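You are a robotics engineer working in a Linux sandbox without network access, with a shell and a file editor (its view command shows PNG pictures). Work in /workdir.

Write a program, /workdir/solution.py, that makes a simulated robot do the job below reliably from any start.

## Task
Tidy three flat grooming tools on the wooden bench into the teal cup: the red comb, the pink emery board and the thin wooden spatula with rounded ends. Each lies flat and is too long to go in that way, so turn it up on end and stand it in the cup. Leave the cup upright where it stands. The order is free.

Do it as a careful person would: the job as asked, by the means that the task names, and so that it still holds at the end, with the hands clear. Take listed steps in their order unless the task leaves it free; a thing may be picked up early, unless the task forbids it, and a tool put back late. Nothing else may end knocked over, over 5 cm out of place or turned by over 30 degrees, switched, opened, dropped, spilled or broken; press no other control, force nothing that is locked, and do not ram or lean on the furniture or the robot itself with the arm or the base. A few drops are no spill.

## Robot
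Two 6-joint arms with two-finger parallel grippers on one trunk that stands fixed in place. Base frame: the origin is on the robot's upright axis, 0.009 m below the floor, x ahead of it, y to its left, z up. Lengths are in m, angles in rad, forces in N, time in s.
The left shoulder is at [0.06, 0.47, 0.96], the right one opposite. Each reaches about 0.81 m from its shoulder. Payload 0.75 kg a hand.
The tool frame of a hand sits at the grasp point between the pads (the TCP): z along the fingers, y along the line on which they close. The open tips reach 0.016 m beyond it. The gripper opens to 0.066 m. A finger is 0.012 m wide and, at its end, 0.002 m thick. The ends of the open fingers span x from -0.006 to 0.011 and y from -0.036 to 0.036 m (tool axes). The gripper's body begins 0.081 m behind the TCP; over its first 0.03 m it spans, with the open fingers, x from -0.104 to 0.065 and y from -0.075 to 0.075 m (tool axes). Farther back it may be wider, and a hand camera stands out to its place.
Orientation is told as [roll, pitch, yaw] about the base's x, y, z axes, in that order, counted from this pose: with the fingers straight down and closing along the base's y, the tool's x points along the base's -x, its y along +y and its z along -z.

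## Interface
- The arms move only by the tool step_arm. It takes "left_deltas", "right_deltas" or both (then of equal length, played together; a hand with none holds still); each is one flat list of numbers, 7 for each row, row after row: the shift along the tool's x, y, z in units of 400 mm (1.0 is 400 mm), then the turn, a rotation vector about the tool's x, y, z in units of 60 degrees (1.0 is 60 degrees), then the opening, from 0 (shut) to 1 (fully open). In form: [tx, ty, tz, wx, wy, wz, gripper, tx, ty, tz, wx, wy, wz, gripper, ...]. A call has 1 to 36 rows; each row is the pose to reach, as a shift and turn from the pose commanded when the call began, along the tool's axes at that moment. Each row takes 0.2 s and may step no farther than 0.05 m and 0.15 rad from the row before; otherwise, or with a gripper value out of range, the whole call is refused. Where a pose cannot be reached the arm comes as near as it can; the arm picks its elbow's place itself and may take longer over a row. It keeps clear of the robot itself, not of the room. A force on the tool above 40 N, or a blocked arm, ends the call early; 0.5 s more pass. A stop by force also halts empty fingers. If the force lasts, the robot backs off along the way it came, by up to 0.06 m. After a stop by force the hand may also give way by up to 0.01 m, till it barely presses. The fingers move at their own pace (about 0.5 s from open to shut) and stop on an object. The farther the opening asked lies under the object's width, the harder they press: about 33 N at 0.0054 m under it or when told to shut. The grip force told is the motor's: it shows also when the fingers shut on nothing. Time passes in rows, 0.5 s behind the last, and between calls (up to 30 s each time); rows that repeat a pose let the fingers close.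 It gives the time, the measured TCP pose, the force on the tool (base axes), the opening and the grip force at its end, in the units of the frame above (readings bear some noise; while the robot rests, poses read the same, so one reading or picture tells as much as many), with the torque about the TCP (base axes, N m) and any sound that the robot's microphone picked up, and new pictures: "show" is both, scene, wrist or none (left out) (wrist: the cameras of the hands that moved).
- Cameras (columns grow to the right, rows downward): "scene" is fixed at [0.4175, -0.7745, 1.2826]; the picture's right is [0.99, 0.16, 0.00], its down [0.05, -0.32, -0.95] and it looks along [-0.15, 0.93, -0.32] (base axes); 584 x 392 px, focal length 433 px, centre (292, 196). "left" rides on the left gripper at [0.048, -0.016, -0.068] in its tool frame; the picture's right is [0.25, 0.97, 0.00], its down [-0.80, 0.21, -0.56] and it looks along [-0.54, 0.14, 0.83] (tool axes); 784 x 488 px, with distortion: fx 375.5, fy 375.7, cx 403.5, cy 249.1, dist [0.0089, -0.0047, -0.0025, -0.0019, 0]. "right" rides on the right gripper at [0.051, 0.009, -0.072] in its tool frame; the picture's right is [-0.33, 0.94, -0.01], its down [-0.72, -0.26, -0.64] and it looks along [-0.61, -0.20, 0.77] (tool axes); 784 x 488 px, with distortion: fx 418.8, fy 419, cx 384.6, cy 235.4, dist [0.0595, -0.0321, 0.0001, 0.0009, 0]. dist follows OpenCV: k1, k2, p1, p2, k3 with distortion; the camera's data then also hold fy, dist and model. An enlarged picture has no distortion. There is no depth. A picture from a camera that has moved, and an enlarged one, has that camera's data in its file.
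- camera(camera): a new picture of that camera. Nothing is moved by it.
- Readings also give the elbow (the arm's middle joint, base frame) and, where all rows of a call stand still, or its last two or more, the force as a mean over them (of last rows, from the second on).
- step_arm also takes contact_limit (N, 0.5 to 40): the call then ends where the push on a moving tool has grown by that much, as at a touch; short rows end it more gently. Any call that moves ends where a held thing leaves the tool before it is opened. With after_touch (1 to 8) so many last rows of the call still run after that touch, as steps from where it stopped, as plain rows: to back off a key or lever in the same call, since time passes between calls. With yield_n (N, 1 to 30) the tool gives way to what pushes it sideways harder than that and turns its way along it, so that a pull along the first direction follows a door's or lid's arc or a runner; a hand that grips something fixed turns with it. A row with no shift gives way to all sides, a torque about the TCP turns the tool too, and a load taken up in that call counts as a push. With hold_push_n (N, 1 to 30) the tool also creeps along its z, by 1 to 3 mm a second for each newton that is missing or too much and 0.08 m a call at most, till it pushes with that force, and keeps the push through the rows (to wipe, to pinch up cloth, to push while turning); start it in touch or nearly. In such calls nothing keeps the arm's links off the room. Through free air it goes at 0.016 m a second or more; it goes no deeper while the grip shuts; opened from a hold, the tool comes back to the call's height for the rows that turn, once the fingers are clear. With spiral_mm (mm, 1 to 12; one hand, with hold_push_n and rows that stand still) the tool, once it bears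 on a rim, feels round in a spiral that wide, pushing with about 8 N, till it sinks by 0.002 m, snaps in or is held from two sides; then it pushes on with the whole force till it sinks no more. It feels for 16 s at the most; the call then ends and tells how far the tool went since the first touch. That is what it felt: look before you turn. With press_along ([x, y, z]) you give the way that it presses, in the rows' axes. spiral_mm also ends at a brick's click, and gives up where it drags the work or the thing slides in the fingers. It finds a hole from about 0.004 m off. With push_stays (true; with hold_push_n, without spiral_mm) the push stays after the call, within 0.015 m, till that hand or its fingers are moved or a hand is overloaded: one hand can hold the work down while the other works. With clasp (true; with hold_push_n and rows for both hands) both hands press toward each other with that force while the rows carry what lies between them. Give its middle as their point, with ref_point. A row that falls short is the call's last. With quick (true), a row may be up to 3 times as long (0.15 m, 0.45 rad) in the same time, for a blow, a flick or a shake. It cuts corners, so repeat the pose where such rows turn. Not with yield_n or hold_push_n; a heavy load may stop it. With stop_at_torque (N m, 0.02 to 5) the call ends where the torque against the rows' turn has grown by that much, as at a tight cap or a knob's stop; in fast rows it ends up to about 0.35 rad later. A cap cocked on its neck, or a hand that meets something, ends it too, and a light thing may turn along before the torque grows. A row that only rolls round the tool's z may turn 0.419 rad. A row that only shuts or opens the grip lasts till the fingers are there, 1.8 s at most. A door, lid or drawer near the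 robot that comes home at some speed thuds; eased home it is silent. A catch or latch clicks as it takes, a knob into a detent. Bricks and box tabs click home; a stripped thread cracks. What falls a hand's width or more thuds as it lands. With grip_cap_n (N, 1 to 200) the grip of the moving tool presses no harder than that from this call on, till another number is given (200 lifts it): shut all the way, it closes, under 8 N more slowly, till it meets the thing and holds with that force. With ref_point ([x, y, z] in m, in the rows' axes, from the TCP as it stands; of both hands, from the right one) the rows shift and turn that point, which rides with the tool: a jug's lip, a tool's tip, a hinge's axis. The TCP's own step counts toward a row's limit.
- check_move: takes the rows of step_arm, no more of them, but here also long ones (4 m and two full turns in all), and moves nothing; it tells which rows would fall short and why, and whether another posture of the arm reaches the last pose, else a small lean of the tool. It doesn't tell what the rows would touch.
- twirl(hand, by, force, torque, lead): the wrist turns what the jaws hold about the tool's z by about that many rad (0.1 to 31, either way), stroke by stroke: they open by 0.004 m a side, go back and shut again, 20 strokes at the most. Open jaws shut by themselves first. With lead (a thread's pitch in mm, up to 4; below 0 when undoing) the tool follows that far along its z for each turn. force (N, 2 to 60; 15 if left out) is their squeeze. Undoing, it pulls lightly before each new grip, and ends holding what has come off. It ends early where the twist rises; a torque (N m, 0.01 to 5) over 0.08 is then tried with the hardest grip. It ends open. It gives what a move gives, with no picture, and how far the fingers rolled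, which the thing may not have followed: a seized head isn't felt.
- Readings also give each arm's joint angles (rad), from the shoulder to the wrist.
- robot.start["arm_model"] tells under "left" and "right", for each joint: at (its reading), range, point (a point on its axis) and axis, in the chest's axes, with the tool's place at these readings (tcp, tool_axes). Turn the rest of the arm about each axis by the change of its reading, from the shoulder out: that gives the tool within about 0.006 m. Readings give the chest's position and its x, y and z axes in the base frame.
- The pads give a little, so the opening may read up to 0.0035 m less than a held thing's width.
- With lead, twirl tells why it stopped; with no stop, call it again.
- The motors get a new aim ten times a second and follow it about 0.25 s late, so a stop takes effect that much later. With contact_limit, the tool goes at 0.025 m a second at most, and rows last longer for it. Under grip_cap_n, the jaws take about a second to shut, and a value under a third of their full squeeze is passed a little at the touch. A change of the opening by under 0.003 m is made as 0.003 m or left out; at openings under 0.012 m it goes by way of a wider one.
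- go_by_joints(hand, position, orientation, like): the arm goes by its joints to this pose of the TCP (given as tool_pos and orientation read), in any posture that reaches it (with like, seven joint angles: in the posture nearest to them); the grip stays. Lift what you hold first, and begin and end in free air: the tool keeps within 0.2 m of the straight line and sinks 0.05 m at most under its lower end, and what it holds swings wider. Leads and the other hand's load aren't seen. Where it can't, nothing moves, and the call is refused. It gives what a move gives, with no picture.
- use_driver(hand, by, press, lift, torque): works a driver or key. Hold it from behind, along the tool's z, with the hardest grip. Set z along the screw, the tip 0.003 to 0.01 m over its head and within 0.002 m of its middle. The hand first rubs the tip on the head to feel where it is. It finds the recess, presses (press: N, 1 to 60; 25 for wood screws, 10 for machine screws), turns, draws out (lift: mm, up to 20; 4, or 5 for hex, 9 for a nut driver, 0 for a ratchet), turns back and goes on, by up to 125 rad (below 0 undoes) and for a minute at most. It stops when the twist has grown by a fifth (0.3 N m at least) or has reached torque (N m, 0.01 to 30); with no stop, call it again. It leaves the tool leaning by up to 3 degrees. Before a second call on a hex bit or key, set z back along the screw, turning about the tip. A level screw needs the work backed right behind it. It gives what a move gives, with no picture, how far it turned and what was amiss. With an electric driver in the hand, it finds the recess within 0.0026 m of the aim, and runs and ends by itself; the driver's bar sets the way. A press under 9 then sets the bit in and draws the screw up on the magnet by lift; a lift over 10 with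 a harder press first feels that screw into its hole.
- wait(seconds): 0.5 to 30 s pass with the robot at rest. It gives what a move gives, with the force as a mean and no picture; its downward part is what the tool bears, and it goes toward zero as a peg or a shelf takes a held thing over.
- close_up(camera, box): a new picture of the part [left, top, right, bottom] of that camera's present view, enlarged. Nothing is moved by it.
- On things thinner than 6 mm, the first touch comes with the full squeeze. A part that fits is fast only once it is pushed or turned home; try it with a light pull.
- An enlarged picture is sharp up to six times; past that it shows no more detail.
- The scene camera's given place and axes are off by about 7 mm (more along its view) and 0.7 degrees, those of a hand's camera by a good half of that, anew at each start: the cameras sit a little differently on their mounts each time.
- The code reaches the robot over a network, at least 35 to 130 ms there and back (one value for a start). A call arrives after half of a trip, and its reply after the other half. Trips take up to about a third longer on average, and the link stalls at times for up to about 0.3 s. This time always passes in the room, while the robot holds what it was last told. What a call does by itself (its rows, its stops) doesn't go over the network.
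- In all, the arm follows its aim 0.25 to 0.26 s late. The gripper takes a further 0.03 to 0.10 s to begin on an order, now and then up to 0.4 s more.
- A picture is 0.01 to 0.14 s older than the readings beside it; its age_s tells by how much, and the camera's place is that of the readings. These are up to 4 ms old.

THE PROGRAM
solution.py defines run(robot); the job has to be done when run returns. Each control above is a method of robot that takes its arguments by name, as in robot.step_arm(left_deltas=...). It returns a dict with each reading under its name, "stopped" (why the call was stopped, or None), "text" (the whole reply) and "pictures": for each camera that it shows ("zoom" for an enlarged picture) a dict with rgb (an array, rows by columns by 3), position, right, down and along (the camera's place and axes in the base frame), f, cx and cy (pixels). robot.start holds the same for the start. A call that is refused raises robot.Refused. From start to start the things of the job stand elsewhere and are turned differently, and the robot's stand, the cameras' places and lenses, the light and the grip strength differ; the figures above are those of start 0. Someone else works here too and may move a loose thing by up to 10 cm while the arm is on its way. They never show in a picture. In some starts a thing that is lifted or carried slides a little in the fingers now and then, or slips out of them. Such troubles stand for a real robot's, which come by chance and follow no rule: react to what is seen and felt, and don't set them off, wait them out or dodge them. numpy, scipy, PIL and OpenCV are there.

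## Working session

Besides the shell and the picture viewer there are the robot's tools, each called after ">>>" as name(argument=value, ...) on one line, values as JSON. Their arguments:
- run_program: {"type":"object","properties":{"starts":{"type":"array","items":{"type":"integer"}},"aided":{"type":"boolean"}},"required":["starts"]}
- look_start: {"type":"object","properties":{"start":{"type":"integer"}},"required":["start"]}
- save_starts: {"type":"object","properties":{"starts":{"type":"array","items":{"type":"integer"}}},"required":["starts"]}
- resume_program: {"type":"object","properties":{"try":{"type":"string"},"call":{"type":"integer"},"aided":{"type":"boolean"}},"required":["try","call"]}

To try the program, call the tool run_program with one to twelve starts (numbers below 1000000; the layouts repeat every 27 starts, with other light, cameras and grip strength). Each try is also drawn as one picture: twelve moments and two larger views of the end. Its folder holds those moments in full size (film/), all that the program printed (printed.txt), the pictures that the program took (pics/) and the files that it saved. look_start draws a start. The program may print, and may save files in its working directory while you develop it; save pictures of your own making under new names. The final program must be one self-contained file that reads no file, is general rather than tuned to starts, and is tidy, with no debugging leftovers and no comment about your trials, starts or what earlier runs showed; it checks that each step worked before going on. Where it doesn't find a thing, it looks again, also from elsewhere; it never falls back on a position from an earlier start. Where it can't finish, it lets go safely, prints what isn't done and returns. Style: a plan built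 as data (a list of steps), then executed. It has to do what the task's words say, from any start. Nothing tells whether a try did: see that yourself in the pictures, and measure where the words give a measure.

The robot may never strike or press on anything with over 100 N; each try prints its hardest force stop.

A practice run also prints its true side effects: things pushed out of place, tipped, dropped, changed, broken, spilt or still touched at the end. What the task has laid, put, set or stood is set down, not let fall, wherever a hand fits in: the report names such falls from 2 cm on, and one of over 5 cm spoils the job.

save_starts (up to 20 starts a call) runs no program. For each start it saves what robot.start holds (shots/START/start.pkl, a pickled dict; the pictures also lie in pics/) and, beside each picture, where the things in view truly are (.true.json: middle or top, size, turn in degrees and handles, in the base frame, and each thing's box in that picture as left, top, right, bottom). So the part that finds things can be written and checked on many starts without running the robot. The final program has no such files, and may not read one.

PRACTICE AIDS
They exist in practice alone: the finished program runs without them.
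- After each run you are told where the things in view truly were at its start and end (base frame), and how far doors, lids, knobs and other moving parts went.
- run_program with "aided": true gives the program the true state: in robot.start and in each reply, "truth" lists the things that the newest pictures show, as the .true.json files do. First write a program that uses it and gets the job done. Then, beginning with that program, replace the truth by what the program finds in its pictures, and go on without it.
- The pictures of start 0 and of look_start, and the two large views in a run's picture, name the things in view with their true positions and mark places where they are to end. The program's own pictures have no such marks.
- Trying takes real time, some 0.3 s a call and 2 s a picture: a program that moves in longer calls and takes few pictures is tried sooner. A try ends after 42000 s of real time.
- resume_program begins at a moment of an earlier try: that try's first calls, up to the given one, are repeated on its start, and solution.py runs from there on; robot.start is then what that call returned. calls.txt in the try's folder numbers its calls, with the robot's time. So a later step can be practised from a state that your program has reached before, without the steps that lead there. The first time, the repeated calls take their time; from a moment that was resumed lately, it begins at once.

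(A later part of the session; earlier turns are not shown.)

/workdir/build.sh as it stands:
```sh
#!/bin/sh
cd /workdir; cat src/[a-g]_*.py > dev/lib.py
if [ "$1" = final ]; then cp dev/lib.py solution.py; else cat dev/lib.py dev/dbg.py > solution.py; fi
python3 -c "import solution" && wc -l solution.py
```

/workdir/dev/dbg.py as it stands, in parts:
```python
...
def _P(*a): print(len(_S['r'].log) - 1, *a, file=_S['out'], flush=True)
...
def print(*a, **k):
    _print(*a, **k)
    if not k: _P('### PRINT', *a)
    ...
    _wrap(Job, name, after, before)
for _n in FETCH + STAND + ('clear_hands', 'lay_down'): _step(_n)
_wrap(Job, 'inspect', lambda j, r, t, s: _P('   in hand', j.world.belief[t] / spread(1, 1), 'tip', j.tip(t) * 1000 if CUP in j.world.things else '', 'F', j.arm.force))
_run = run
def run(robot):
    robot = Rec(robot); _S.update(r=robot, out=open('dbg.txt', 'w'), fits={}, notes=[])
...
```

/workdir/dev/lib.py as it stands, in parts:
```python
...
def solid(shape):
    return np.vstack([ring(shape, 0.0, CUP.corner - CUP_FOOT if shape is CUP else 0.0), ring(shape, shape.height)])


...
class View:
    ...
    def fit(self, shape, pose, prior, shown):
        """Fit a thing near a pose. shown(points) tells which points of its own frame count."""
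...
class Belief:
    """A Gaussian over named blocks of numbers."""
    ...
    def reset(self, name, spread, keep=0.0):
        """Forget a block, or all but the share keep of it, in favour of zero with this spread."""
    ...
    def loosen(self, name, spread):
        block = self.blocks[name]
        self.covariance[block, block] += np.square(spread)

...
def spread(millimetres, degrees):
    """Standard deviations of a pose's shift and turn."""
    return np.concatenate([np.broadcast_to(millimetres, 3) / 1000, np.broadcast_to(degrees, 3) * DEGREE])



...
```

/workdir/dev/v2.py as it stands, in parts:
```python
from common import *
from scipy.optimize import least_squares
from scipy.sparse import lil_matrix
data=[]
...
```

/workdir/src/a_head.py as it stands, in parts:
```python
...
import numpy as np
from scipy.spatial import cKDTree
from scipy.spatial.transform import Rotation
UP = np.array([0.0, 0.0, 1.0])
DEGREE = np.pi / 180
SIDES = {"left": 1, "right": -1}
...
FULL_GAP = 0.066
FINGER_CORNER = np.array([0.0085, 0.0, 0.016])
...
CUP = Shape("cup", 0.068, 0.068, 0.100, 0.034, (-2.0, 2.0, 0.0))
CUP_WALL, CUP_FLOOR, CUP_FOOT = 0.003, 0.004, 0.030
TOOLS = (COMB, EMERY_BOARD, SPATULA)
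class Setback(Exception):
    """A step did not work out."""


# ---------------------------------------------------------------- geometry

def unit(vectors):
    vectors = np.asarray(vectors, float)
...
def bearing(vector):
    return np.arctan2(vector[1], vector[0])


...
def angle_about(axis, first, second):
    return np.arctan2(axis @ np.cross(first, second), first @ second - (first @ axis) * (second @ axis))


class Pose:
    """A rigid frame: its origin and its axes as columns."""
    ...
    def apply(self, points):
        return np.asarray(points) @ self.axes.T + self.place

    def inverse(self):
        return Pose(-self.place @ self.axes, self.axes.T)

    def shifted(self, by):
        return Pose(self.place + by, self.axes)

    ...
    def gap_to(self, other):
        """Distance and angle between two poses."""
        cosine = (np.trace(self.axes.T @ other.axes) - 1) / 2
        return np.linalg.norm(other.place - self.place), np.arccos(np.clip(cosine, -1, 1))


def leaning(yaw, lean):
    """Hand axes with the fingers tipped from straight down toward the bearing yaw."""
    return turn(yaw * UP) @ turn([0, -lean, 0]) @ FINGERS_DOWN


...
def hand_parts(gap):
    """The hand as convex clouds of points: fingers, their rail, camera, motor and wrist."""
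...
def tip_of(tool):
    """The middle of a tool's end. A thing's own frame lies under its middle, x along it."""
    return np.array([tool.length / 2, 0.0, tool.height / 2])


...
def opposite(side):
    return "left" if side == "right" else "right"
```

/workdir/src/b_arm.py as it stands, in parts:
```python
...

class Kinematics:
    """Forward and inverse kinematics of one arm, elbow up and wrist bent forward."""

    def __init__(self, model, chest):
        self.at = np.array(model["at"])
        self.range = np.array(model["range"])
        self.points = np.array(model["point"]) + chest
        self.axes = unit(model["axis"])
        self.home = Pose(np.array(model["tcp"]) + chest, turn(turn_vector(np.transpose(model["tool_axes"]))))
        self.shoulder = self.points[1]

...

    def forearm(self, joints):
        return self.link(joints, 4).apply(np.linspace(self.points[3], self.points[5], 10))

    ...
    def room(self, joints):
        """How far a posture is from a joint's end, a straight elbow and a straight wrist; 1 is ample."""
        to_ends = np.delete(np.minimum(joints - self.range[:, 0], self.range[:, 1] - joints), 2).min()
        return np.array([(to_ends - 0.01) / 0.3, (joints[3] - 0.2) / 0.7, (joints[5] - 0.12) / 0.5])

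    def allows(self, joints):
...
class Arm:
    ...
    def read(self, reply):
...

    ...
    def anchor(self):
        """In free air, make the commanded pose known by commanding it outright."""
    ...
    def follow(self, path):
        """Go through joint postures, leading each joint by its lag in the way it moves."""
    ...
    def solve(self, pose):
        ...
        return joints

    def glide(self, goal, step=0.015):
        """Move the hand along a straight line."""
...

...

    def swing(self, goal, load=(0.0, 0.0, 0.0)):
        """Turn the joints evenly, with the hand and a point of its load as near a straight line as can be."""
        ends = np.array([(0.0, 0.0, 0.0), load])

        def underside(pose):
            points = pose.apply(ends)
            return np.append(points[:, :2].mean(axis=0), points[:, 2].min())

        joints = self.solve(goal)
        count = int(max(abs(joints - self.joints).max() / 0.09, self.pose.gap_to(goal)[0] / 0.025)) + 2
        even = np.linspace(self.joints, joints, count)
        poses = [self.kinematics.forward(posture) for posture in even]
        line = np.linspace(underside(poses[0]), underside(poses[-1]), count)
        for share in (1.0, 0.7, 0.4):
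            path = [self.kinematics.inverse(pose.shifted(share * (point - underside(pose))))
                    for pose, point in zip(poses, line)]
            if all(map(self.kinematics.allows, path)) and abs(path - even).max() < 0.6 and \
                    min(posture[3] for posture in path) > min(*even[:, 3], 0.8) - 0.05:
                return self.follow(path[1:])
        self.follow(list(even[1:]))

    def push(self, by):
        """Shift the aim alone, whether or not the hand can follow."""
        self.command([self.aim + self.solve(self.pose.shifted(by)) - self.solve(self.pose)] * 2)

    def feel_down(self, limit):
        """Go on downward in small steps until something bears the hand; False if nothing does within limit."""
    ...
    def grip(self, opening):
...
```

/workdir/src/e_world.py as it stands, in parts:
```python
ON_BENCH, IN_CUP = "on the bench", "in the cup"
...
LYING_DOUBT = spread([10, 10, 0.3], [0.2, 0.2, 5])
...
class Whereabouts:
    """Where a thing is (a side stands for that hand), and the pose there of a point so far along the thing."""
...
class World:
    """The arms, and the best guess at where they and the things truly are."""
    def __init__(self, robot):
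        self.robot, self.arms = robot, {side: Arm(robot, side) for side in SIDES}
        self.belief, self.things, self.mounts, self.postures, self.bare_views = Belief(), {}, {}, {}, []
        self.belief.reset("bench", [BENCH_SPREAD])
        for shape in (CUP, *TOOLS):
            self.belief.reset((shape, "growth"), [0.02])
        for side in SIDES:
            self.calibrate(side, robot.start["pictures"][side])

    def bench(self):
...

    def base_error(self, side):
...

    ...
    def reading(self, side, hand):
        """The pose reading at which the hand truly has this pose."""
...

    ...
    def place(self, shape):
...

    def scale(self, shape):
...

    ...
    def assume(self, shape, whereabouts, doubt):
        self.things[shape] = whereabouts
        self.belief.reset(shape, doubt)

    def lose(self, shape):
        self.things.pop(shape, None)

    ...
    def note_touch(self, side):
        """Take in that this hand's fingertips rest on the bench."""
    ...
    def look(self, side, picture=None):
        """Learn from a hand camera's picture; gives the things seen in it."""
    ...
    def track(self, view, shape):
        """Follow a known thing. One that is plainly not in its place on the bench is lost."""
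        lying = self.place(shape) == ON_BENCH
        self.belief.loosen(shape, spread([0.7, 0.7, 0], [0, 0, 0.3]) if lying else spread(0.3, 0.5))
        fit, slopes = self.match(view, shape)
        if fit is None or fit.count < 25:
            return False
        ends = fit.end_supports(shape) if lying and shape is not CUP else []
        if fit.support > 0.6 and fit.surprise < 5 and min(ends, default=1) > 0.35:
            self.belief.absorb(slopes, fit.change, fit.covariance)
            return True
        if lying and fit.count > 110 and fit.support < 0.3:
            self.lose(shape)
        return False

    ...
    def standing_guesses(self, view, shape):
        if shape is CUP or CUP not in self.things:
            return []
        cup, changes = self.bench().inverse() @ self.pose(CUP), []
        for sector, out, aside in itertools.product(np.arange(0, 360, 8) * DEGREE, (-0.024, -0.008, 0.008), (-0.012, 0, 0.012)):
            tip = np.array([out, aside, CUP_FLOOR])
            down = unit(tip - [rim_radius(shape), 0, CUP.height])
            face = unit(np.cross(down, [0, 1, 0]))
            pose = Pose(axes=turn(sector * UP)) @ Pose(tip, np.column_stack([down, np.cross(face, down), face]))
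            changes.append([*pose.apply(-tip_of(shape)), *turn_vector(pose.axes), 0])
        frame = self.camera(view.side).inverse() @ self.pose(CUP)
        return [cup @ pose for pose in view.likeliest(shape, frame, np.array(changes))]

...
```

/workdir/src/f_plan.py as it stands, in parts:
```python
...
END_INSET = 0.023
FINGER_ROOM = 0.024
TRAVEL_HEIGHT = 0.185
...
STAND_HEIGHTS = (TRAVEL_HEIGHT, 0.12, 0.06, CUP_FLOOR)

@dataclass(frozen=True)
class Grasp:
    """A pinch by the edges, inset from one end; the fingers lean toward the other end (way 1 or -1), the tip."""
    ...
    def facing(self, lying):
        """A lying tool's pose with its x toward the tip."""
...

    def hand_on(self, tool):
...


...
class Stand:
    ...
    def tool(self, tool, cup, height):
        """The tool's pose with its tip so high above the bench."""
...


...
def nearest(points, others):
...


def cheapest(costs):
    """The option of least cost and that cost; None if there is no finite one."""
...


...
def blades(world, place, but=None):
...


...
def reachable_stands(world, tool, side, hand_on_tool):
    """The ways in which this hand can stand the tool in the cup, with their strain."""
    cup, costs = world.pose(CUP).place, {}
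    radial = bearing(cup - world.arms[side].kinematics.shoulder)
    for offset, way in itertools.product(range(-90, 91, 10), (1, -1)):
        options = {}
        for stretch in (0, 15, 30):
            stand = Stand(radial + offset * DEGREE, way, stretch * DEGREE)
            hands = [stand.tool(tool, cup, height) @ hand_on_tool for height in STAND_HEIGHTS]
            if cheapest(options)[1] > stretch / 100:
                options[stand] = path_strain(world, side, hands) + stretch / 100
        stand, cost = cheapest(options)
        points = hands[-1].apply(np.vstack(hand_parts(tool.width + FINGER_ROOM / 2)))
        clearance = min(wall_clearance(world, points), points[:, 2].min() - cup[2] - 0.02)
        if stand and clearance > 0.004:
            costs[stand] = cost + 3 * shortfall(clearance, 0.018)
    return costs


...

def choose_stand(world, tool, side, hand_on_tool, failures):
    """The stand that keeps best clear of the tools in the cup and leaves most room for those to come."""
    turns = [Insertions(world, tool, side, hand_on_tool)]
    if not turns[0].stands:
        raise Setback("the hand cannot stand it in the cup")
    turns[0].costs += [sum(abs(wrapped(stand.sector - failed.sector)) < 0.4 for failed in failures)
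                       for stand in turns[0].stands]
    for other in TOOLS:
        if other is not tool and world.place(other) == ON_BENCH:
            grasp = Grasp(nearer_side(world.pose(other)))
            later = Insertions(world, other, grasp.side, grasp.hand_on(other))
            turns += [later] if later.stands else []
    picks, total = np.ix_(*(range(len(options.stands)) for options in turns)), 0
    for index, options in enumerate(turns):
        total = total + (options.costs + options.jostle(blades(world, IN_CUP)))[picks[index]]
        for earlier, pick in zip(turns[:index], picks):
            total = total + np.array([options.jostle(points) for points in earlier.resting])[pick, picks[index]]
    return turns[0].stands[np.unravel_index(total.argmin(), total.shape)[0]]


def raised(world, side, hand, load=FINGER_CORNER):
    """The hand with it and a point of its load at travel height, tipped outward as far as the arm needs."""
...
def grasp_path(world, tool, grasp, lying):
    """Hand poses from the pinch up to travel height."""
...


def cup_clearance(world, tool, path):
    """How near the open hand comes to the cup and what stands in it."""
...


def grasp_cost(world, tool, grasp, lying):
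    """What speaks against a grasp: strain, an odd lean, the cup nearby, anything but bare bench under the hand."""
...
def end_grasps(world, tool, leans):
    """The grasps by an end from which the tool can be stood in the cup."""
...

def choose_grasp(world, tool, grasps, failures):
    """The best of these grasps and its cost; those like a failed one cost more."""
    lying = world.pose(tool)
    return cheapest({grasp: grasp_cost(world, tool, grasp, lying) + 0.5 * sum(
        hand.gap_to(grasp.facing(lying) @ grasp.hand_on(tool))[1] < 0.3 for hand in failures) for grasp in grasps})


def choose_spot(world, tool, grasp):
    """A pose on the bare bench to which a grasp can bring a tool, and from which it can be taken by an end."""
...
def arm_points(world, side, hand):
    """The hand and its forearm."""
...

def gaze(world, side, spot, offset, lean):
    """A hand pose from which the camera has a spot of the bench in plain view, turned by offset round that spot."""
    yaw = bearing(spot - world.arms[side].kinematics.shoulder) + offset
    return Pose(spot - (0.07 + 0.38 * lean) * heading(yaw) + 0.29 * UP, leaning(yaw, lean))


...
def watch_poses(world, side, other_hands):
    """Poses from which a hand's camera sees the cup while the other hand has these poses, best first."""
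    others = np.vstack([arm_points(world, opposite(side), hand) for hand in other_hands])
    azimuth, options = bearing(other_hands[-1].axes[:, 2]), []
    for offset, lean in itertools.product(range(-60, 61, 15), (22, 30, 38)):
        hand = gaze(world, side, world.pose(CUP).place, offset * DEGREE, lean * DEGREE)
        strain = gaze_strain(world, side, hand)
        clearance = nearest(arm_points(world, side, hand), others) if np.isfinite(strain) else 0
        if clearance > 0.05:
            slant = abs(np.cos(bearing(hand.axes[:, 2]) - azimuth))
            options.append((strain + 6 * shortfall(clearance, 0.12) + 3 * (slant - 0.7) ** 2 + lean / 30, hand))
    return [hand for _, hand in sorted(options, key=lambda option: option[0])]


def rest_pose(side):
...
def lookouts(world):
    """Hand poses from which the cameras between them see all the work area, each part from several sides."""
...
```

View /workdir/pics/a.png

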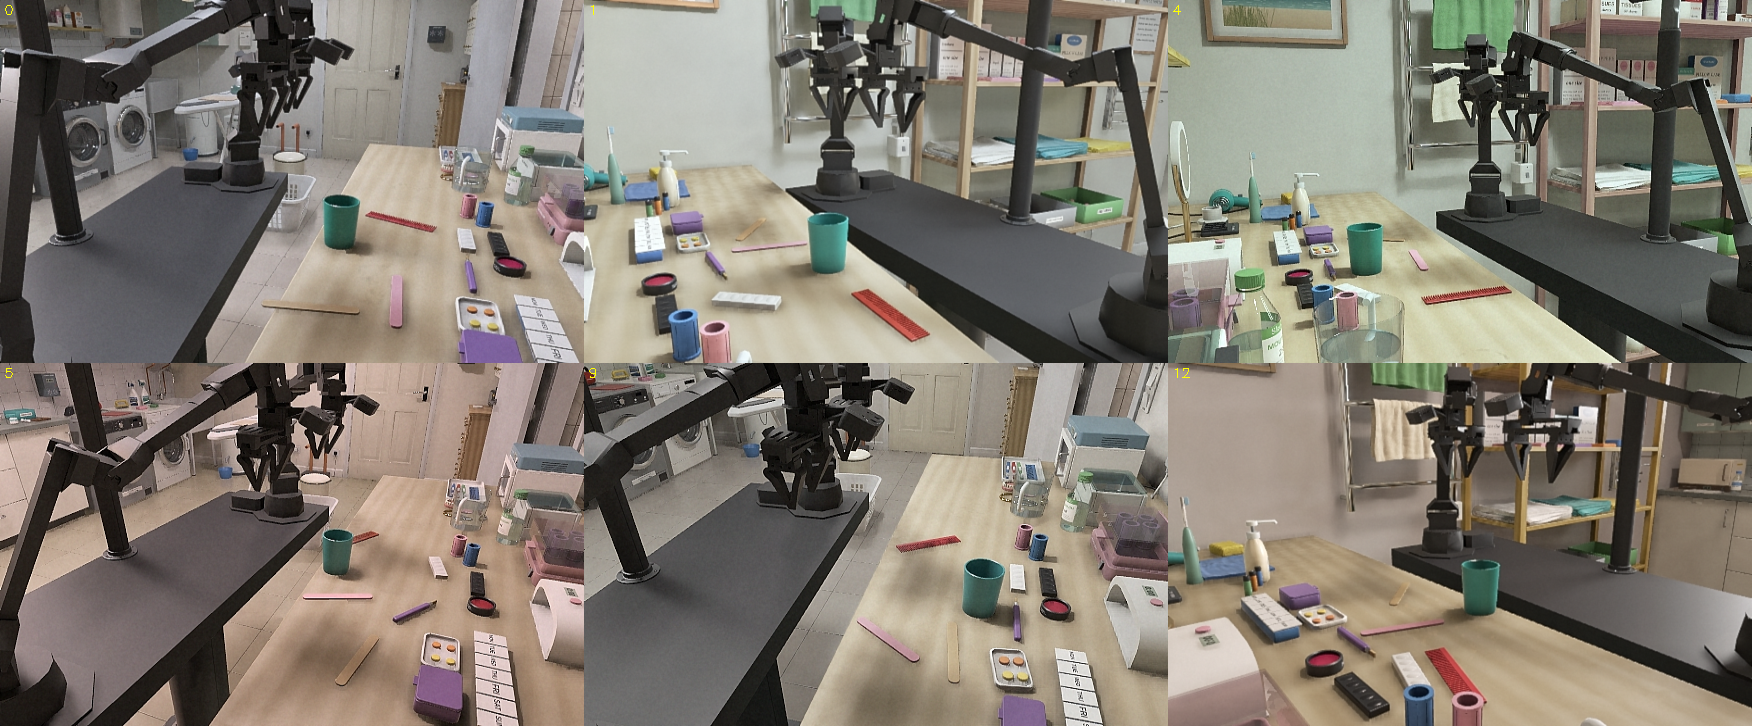

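```bash
cd /workdir && cp -r src src_v1 && python3 - <<'E'
import re
def sub(path, old, new, count=1):
    s=open(path).read(); assert old in s, (path, old); open(path,'w').write(s.replace(old,new,count))
def cut(path, start, end, new):
    s=open(path).read(); i=s.index(start); j=s.index(end,i); open(path,'w').write(s[:i]+new+s[j:])

sub('src/a_head.py','from scipy.spatial import cKDTree','from scipy.optimize import least_squares\nfrom scipy.spatial import ConvexHull, cKDTree')
sub('src/a_head.py','''    """A step did not work out."""
''','''    """A step did not work out."""


class Impasse(Setback):
    """A step did not work out, and trying it again at once would not help."""
''')
sub('src/b_arm.py','''    def forearm(self''','''    def carried(self, postures, points):
        """Where points of the hand's frame are in each of many postures."""
        points = self.home.apply(points)
        for point, axis, angles in zip(self.points[::-1], self.axes[::-1], (postures - self.at).T[::-1]):
            points = point + (points - point) @ Rotation.from_rotvec(-np.outer(angles, axis)).as_matrix()
        return points

    def forearm(self''')
cut('src/b_arm.py','    def swing(self','    def push(self','')
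sub('src/b_arm.py','''        self.range = np.array(model["range"])
''','''        self.lowest, self.highest = np.transpose(model["range"]) + np.outer([0.01, -0.01], DRIVEN)
        self.lowest[[3, 5]] = 0.2, 0.12
''')
sub('src/b_arm.py','''        to_ends = np.delete(np.minimum(joints - self.range[:, 0], self.range[:, 1] - joints), 2).min()
        return np.array([(to_ends - 0.01) / 0.3, (joints[3] - 0.2) / 0.7, (joints[5] - 0.12) / 0.5])
''','''        above, below = joints - self.lowest, self.highest - joints
        return np.array([np.minimum(above, below)[DRIVEN].min() / 0.3, above[3] / 0.7, above[5] / 0.5])
''')
sub('src/b_arm.py','''class Kinematics:''','''DRIVEN = np.array([True, True, False, True, True, True, True])


class Kinematics:''')

sub('src/e_world.py','''        if fit.support > 0.6 and fit.surprise < 5 and min(ends, default=1) > 0.35:''','''        if fit.support > 0.6 and fit.surprise < 5 and max(ends, default=1) > 0.4:''')
sub('src/e_world.py','''        if shape is CUP or CUP not in self.things:
            return []''','''        if shape not in self.lifted or CUP not in self.things:
            return []''')
sub('src/e_world.py','''        self.belief, self.things, self.mounts, self.postures, self.bare_views = Belief(), {}, {}, {}, []
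''','''        self.belief, self.things, self.lifted = Belief(), {}, set()
        self.mounts, self.postures, self.bare_views = {}, {}, []
''')
sub('src/e_world.py','''        self.belief.reset(shape, doubt)
''','''        self.belief.reset(shape, doubt)
        if whereabouts.place in SIDES:
            self.lifted.add(shape)
''')

sub('src/f_plan.py','''    radial = bearing(cup - world.arms[side].kinematics.shoulder)
    for offset, way in itertools.product(range(-90, 91, 10), (1, -1)):''','''    radial = round(bearing(cup - world.arms[side].kinematics.shoulder) / DEGREE, -1)
    for offset, way in itertools.product(range(-90, 91, 10), (1, -1)):''')
sub('src/f_plan.py','Stand(radial + offset * DEGREE,','Stand((radial + offset) * DEGREE,')
sub('src/f_plan.py','''def choose_stand(world, tool, side, hand_on_tool, failures):
    """The stand that keeps best clear of the tools in the cup and leaves most room for those to come."""''','''def choose_stand(world, tool, side, hand_on_tool, present, failures):
    """The stand that keeps best clear of the tools in the cup and leaves most room for those to come.

    The present choice is favoured; stands like a failed one cost more.
    """''')
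sub('src/f_plan.py','''                       for stand in turns[0].stands]''','''                       - 0.8 * (stand == present) for stand in turns[0].stands]''')
sub('src/f_plan.py','''def gaze(world''','''def route(world, side, hand, load):
    """Joint postures that lead a hand with the points of its load to a pose.

    The even path is bent until it keeps clear of the cup with its contents and of the other
    arm, and strays neither lower nor farther out than its ends.
    """
    arm, other = world.arms[side], opposite(side)
    kinematics, goal = arm.kinematics, arm.solve(world.reading(side, hand))
    count = int(max(abs(goal - arm.joints).max() / 0.09, world.hand(side).gap_to(hand)[0] / 0.025)) + 4
    even, orders = np.linspace(arm.joints, goal, count), np.arange(1, 4)
    waves = np.sin(np.pi * np.outer(np.linspace(0, 1, count), orders)) / orders
    body = np.vstack([*(part[ConvexHull(part).vertices] for part in hand_parts(arm.gap)), load])
    neighbour = cKDTree(arm_points(world, other, world.hand(other)))

    def places(path):
        return world.base_error(side).apply(kinematics.carried(path + world.belief[side, "joints"], body))

    def bent(bends):
        return even + waves @ bends.reshape(3, 7) * DRIVEN

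    ends = places(even[[0, -1]])
    low = np.tile(np.minimum(ends.min(axis=(0, 1)), world.bench().apply([0.1, -0.5, TRAVEL_HEIGHT])), (len(body), 1))
    low[len(body) - len(load):, 0] = ends[:, len(body) - len(load):, 0].min(initial=0.35)
    high = np.maximum(ends.max(axis=(0, 1)), [0.62, 0.5, np.inf])
    crowd = [blades(world, IN_CUP), world.pose(CUP).apply(solid(CUP))] if world.place(CUP) else [np.zeros((1, 3))]
    crowd = cKDTree(np.vstack(crowd))

    def faults(bends):
        path = bent(bends)
        points = places(path)
        excesses = (low - points, points - high, 0.045 - crowd.query(points, distance_upper_bound=0.045)[0],
                    0.07 - neighbour.query(points, distance_upper_bound=0.07)[0],
                    0.3 * (kinematics.lowest + 0.2 - path), 0.3 * (path + 0.1 - kinematics.highest))
        return np.concatenate([3 * bends, *(100 * np.maximum(excess, 0).ravel() for excess in excesses)])

    path = bent(least_squares(faults, np.zeros(21), ftol=1e-3, max_nfev=20).x)
    return list(np.clip(path[1:], kinematics.lowest, kinematics.highest))


def gaze(world''')
sub('src/f_plan.py','''0.3 * (kinematics.lowest + 0.2 - path), 0.3 * (path + 0.1 - kinematics.highest))''','''0.3 * np.maximum(kinematics.lowest + 0.2 - path, path + 0.1 - kinematics.highest)[:, DRIVEN])''')
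E
cat > src/g_job.py <<'E'


# ---------------------------------------------------------------- the job

class Job:
    """The steps. Each checks its own outcome and raises a Setback if it did not work."""

    def __init__(self, robot):
        self.world = World(robot)
        self.grasp = self.stand = self.spot = None
        self.failed_grasps, self.failed_stands, self.shifts = [], [], Counter()
        self.way_down = []
        for side in SIDES:
            self.world.look(side, robot.start["pictures"][side])

    @property
    def arm(self):
        return self.world.arms[self.grasp.side]

    def holding(self, tool):
        return self.world.place(tool) in SIDES and self.arm.gap > 0.002

    def hand_on_tool(self, tool):
        return self.world.pose(tool).inverse() @ self.world.hand(self.arm.side)

    def standing_hand(self, tool, height):
        return self.stand.tool(tool, self.world.pose(CUP).place, height) @ self.hand_on_tool(tool)

    def tip(self, tool):
        """Where the held tool's tip is, from the middle of the cup's foot."""
        return self.world.pose(tool).apply(tip_of(tool) * self.world.scale(tool)) - self.world.pose(CUP).place

    def swing(self, side, hand):
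        """Take a hand through the free air to a pose."""
        world, arm = self.world, self.world.arms[side]
        if max(world.hand(side).gap_to(hand)) > 0.03:
            arm.anchor()
            arm.follow(route(world, side, hand, world.hand(side).inverse().apply(blades(world, side)[::9])))

    def descend(self, hand, step, exactly=False):
        """Move the working hand along a line among the things, and note the way back."""
        self.way_down.append(self.arm.pose)
        (self.arm.settle if exactly else self.arm.glide)(self.world.reading(self.arm.side, hand), step)

    def rise(self, tool):
        """Go up until the hand and its load clear what stands in the cup."""
        world, side = self.world, self.arm.side
        load = self.hand_on_tool(tool).inverse().apply(tip_of(tool)) if self.holding(tool) else FINGER_CORNER
        self.way_down = []
        self.arm.glide(world.reading(side, raised(world, side, world.hand(side), load)), 0.02)

    def require(self, *shapes, failure=Setback):
        for shape in shapes:
            if self.world.place(shape) is None:
                raise failure(f"the {shape.name} is not to be seen")

    def check_grip(self, tool):
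        if abs(self.arm.gap + 0.001 - tool.width) > 0.004:
            raise Setback("it is not between the fingers")

    def inspect(self, tool, sides):
        """See how the tool sits in the fingers now, for it may slide."""
        self.check_grip(tool)
        for slide in (spread([3, 0.2, 1], [1, 3, 0.3]), spread([10, 1, 3], [8, 20, 2])):
            self.world.belief.loosen(tool, slide)
            if any([tool in self.world.look(side) for side in sides]):
                return
        raise Setback("it is not to be seen in the fingers")

    def watch(self, side, other_hands, wanted):
        """Look at the cup with a free hand, from one side after another until a wanted thing shows."""
        for hand in watch_poses(self.world, side, other_hands)[:7:3]:
            self.swing(side, hand)
            if wanted in self.world.look(side):
                return True
        return False

    def clear_hands(self, _):
        for side, arm in self.world.arms.items():
            arm.opening = FULL_GAP
            self.swing(side, rest_pose(side))
        for side in SIDES:
            self.world.look(side)

    def locate(self, tool):
        """Look from one place after another until the tool and the cup are known."""
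        for side, hand in lookouts(self.world):
            if self.world.place(CUP) and self.world.place(tool):
                break
            if self.world.place(tool) != side:
                if not self.holding(tool):
                    self.swing(opposite(side), rest_pose(opposite(side)))
                if arms_apart(self.world, side, hand, [self.world.hand(opposite(side))]) > 0.06:
                    self.swing(side, hand)
                    self.world.look(side)
        self.require(CUP, tool, failure=Impasse)

    def choose(self, tool):
        """Choose a grasp by an end. A tool that is hemmed in gets extra steps, to lay it elsewhere first."""
        world = self.world
        grasp, cost = choose_grasp(world, tool, end_grasps(world, tool, (12, 19, 27, 35)), self.failed_grasps)
        if cost > 2 and self.shifts[tool] < 3:
            shift, shift_cost = choose_grasp(world, tool, SHIFT_GRASPS, self.failed_grasps)
            spot = choose_spot(world, tool, shift) if shift_cost < cost - 1 else None
            if spot:
                self.grasp, self.spot = shift, spot
                self.shifts[tool] += 1
                return SHIFT
        if grasp is None:
            world.lose(tool)
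            raise Impasse("neither hand can take it from where it lies")
        self.grasp, self.spot = grasp, None
        return None

    def approach(self, tool):
        """Bring the open fingers down astride the tool, looking again on the way."""
        world, grasp = self.world, self.grasp
        planned = grasp_path(world, tool, grasp, world.pose(tool))
        self.failed_grasps.append(planned[0])
        self.swing(opposite(grasp.side), rest_pose(opposite(grasp.side)))
        self.swing(grasp.side, planned[-1])
        self.arm.opening = tool.width + FINGER_ROOM
        for station in (2, 1, 0):
            if tool not in world.look(grasp.side) and station < 2:
                world.lose(tool)
            self.require(tool, CUP)
            path = grasp_path(world, tool, grasp, world.pose(tool))
            distance, angle = planned[0].gap_to(path[0])
            if distance > 0.03 or angle > 0.3 or cup_clearance(world, tool, path) < 0.004:
                raise Setback("things have moved")
            if station:
                self.descend(path[station], 0.012 * station, exactly=True)
        self.descend(path[0].shifted(0.008 * UP), 0.003)

    def pinch(self, tool):
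        """Touch the bench, make sure that the tool lies between the fingers, and shut them."""
        world, side = self.world, self.arm.side
        touched = self.arm.feel_down(0.014)
        if tool not in world.look(side):
            raise Setback("it is not to be seen between the fingers")
        lying = world.pose(tool)
        along, across, above = (self.grasp.facing(lying).inverse() @ world.hand(side)).apply(FINGER_CORNER)
        if abs(along + tool.length / 2 - self.grasp.inset) > 0.01 or abs(across) > 0.008 or above > 0.006:
            raise Setback("the fingers came down beside the place")
        if touched:
            world.note_touch(side)
        self.arm.grip(0.0)
        self.check_grip(tool)
        self.failed_grasps.pop()
        self.spot = self.spot or lying
        lean = angle_about(world.hand(side).axes[:, 1], world.hand(side).axes[:, 2], -UP)
        world.assume(tool, Whereabouts(side, Pose(FINGER_CORNER, leaning(0, lean).T), along),
                     spread([2, 1, 1.5], [4, 2, 1.5]))

    def lift(self, tool):
        self.arm.glide(self.arm.pose.shifted(0.03 * UP), 0.008)
        self.inspect(tool, [self.arm.side])
        self.rise(tool)
        self.check_grip(tool)

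    def carry(self, tool):
        """Turn the tool up on end above the cup, bring the other hand to watch, and think again on what it sees."""
        world, side, self.stand = self.world, self.arm.side, None
        for _ in range(4):
            self.check_grip(tool)
            self.require(CUP)
            present = self.stand
            self.stand = choose_stand(world, tool, side, self.hand_on_tool(tool), present, self.failed_stands)
            hands = [self.standing_hand(tool, height) for height in STAND_HEIGHTS]
            distance, angle = world.hand(side).gap_to(hands[0])
            if present and distance < 0.03 and angle < 0.25:
                return
            self.swing(opposite(side), rest_pose(opposite(side)))
            self.swing(side, hands[0])
            world.belief.loosen(tool, spread([4, 0.5, 1], [2, 5, 1]))
            if not self.watch(opposite(side), hands, CUP):
                world.lose(CUP)
        raise Setback("things do not keep still")

    def lower(self, tool):
        """Steer the tip into the cup and feel for the floor."""
        side, watcher = self.arm.side, opposite(self.arm.side)
        self.failed_stands.append(self.stand)
        for height in (TRAVEL_HEIGHT, 0.115, 0.085, 0.024):
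            self.inspect(tool, [side, watcher] if height > CUP.height else [watcher])
            self.require(CUP)
            lined_up = self.standing_hand(tool, self.tip(tool)[2])
            if self.world.hand(side).gap_to(lined_up)[0] > (0.04 if height == TRAVEL_HEIGHT else 0.02):
                raise Setback("things have moved")
            self.descend(lined_up, 0.015, exactly=True)
            self.descend(self.standing_hand(tool, height), 0.008)
        self.arm.feel_down(0.03)
        self.inspect(tool, [watcher])
        self.require(CUP)
        tip = self.tip(tool)
        if np.hypot(*tip[:2]) > CUP.corner or tip[2] > CUP_FLOOR + 0.022:
            raise Setback("its tip did not reach the cup's floor")
        self.failed_stands = []

    def release(self, tool):
        """Open a little, and back away the way the fingers point."""
        standing = self.world.bench().inverse() @ self.world.pose(tool) @ Pose([tool.length / 2, 0, 0])
        self.world.assume(tool, Whereabouts(IN_CUP, standing, tool.length / 2), spread(3, [8, 3, 3]))
        self.arm.grip(self.arm.gap + 0.013)
        self.arm.glide(self.arm.pose.shifted(-0.035 * self.arm.pose.axes[:, 2] + 0.015 * UP), 0.01)
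        self.rise(tool)
        self.arm.opening = FULL_GAP

    def confirm(self, tool):
        """See the tool stand in the upright cup."""
        world, side = self.world, self.arm.side
        seen = tool in world.look(opposite(side))
        self.require(CUP)
        if not self.watch(side, [world.hand(opposite(side))], CUP if seen else tool) and not seen:
            world.lose(tool)
        if world.place(tool) != IN_CUP:
            raise Setback("it is not to be seen in the cup")

    def lay_down(self, tool):
        """Lay the held tool flat on the chosen spot, or where it lay."""
        world, side = self.world, self.arm.side
        path = grasp_path(world, tool, self.grasp, self.spot)
        self.swing(opposite(side), rest_pose(opposite(side)))
        self.swing(side, path[-1])
        laying = self.grasp.facing(self.spot) @ self.hand_on_tool(tool)
        self.descend(laying.shifted(0.025 * UP), 0.015, exactly=True)
        self.descend(laying.shifted(0.008 * UP), 0.003)
        self.arm.feel_down(0.016)
        world.assume(tool, Whereabouts(ON_BENCH, world.bench().inverse() @ self.spot), LYING_DOUBT)
        self.arm.grip(tool.width + FINGER_ROOM)
        self.arm.glide(self.arm.pose.shifted(0.025 * UP))
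        if tool not in world.look(side):
            world.lose(tool)
        self.rise(tool)

    def back_out(self, tool):
        """Bring the working hand into free air by the way it came."""
        if self.grasp is None:
            return
        if not self.holding(tool):
            if self.world.place(tool) in SIDES:
                self.world.lose(tool)
            if self.arm.opening == 0:
                self.arm.grip(tool.width + FINGER_ROOM / 2)
        for pose in reversed(self.way_down):
            if pose.place[2] > self.arm.pose.place[2] + 0.005:
                self.arm.glide(pose, 0.012)
        self.rise(tool)
        if not self.holding(tool):
            self.arm.opening = FULL_GAP


@dataclass(frozen=True)
class Step:
    action: str
    tool: Shape = None


FETCH = ("locate", "choose", "approach", "pinch", "lift")
SHIFT = ("approach", "pinch", "lift", "lay_down", "locate", "choose")
STAND = ("carry", "lower", "release", "confirm")
TRIES, ROUNDS = 6, 2


def steps(actions, tool):
    return [Step(action, tool) for action in actions]


def make_plan(tools):
    return [Step("clear_hands"), *(step for tool in tools for step in steps(FETCH + STAND, tool)), Step("clear_hands")]


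def remedy(job, tool, setbacks):
    """The actions that follow so many setbacks with one tool."""
    if setbacks >= TRIES + 3:
        return ()
    if tool is None:
        return ("clear_hands",)
    afresh = FETCH + STAND if setbacks < TRIES else ()
    if not job.holding(tool):
        return ("back_out", *afresh)
    if afresh and setbacks % 3 and job.grasp.inset == END_INSET:
        return ("back_out", "locate", *STAND)
    return ("back_out", "lay_down", *afresh)


def execute(job, plan):
    """Work through the steps. After a setback, that tool's steps are planned anew."""
    queue, setbacks = list(plan), Counter()
    while queue:
        step = queue.pop(0)
        if job.world.place(step.tool) == IN_CUP and step.action not in ("back_out", "confirm"):
            continue
        try:
            actions = getattr(job, step.action)(step.tool) or ()
        except Setback as setback:
            print(f"Setback in {step.action}{f' ({step.tool.name})' if step.tool else ''}: {setback}")
            setbacks[step.tool] = max(setbacks[step.tool] + 1, TRIES * isinstance(setback, Impasse))
            queue = list(itertools.dropwhile(lambda later: later.tool is step.tool, queue))
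            actions = remedy(job, step.tool, setbacks[step.tool])
        queue[:0] = steps(actions, step.tool)


def run(robot):
    job, missing = Job(robot), TOOLS
    for _ in range(ROUNDS):
        execute(job, make_plan(missing))
        missing = [tool for tool in TOOLS if job.world.place(tool) != IN_CUP]
        if not missing:
            print("All three tools stand in the cup.")
            return
    print(f"Not done: {', '.join(tool.name for tool in missing)} not stood in the cup.")
E
python3 - <<'E'
def sub(path, old, new, count=1):
    s=open(path).read(); assert old in s, (path, old); open(path,'w').write(s.replace(old,new,count))
p='/workdir/src/f_plan.py'
sub(p,'''@dataclass(frozen=True)
class Stand:''','''SHIFT_GRASPS = [Grasp(side, way, lean * DEGREE, inset) for side, way, lean, inset in
                itertools.product(SIDES, (1, -1), (5, 18, 33), (END_INSET, 0.05, 0.075, 0.1, 0.125))]


@dataclass(frozen=True)
class Stand:''')
sub(p,'''def route(world''','''def arms_apart(world, side, hand, other_hands):
    """How near an arm with this hand pose comes to the other arm in any of its poses."""
    others = np.vstack([arm_points(world, opposite(side), other) for other in other_hands])
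    return nearest(arm_points(world, side, hand), others)


def route(world''')
sub(p,'''    others = np.vstack([arm_points(world, opposite(side), hand) for hand in other_hands])
    azimuth''','''    azimuth''')
sub(p,'''nearest(arm_points(world, side, hand), others) if np.isfinite(strain) else 0''','''arms_apart(world, side, hand, other_hands) if np.isfinite(strain) else 0''')
sub(p,'''    lying = world.pose(tool)
    return cheapest({grasp: grasp_cost(world, tool, grasp, lying) + 0.5 * sum(
        hand.gap_to(grasp.facing(lying) @ grasp.hand_on(tool))[1] < 0.3 for hand in failures) for grasp in grasps})
''','''    lying, costs = world.pose(tool), {}
    for grasp in grasps:
        gaps = [failed.gap_to(grasp.facing(lying) @ grasp.hand_on(tool)) for failed in failures]
        alike = sum(distance < 0.015 and angle < 0.2 for distance, angle in gaps)
        costs[grasp] = grasp_cost(world, tool, grasp, lying) + 0.4 * alike
    return cheapest(costs)
''')
sub('/workdir/dev/dbg.py',"('clear_hands', 'lay_down')","('clear_hands', 'lay_down', 'back_out')")
sub('/workdir/dev/dbg.py',"_run = run\n","""_route = route
def route(w, side, hand, load):
    t0 = _time.process_time(); path = _route(w, side, hand, load); a = w.arms[side]
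    P = w.base_error(side).apply(a.kinematics.carried(np.array([a.joints] + path) + w.belief[side, 'joints'], np.vstack(hand_parts(a.gap) + [load])))
    C = np.vstack([blades(w, IN_CUP), w.pose(CUP).apply(solid(CUP))]) if w.place(CUP) else np.zeros((1, 3))
    c = cKDTree(C).query(P)[0].min(axis=1) * 1000; o = nearest(P.reshape(-1, 3), arm_points(w, opposite(side), w.hand(opposite(side)))) * 1000
    z = (P[..., 2].min() - w.bench().place[2]) * 1000; b = abs(np.array(path) - np.linspace(a.joints, path[-1], len(path) + 1)[1:]).max()
    if c.min() < 40 or o < 50 or z < 165 or b > 0.25: _P('  route', side[0], len(path), 'cup %.0f/%.0f/%.0f arm %.0f z %.0f x %.2f bend %.2f cpu %.1f' % (c[0], c.min(), c[-1], o, z, P[..., 0].max(), b, _time.process_time() - t0))
    return path
_run = run
""")
E
./build.sh
```

```text
1599 solution.py
```

```bash
cd /workdir && cat > dev/ed.py <<'E'
def sub(path, old, new, count=1):
    path='/workdir/'+path; s=open(path).read(); assert old in s, (path, old); open(path,'w').write(s.replace(old,new,count))
def cut(path, start, end, new):
    path='/workdir/'+path; s=open(path).read(); i=s.index(start); j=s.index(end,i) if end else len(s); open(path,'w').write(s[:i]+new+s[j:])
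E
cd dev && python3 - <<'E'
from ed import *
p='src/g_job.py'
sub(p,'''        laying = self.grasp.facing(self.spot) @ self.hand_on_tool(tool)
        self.descend(laying.shifted(0.025 * UP), 0.015, exactly=True)
        self.descend(laying.shifted(0.008 * UP), 0.003)
''','''        self.descend(path[1], 0.015, exactly=True)
        self.descend(path[0].shifted(0.008 * UP), 0.003)
''')
sub(p,'''                world.lose(CUP)
''','''                self.failed_stands.append(self.stand)
                world.lose(CUP)
''')
E
cd .. && ./build.sh
```

```text
1599 solution.py
```

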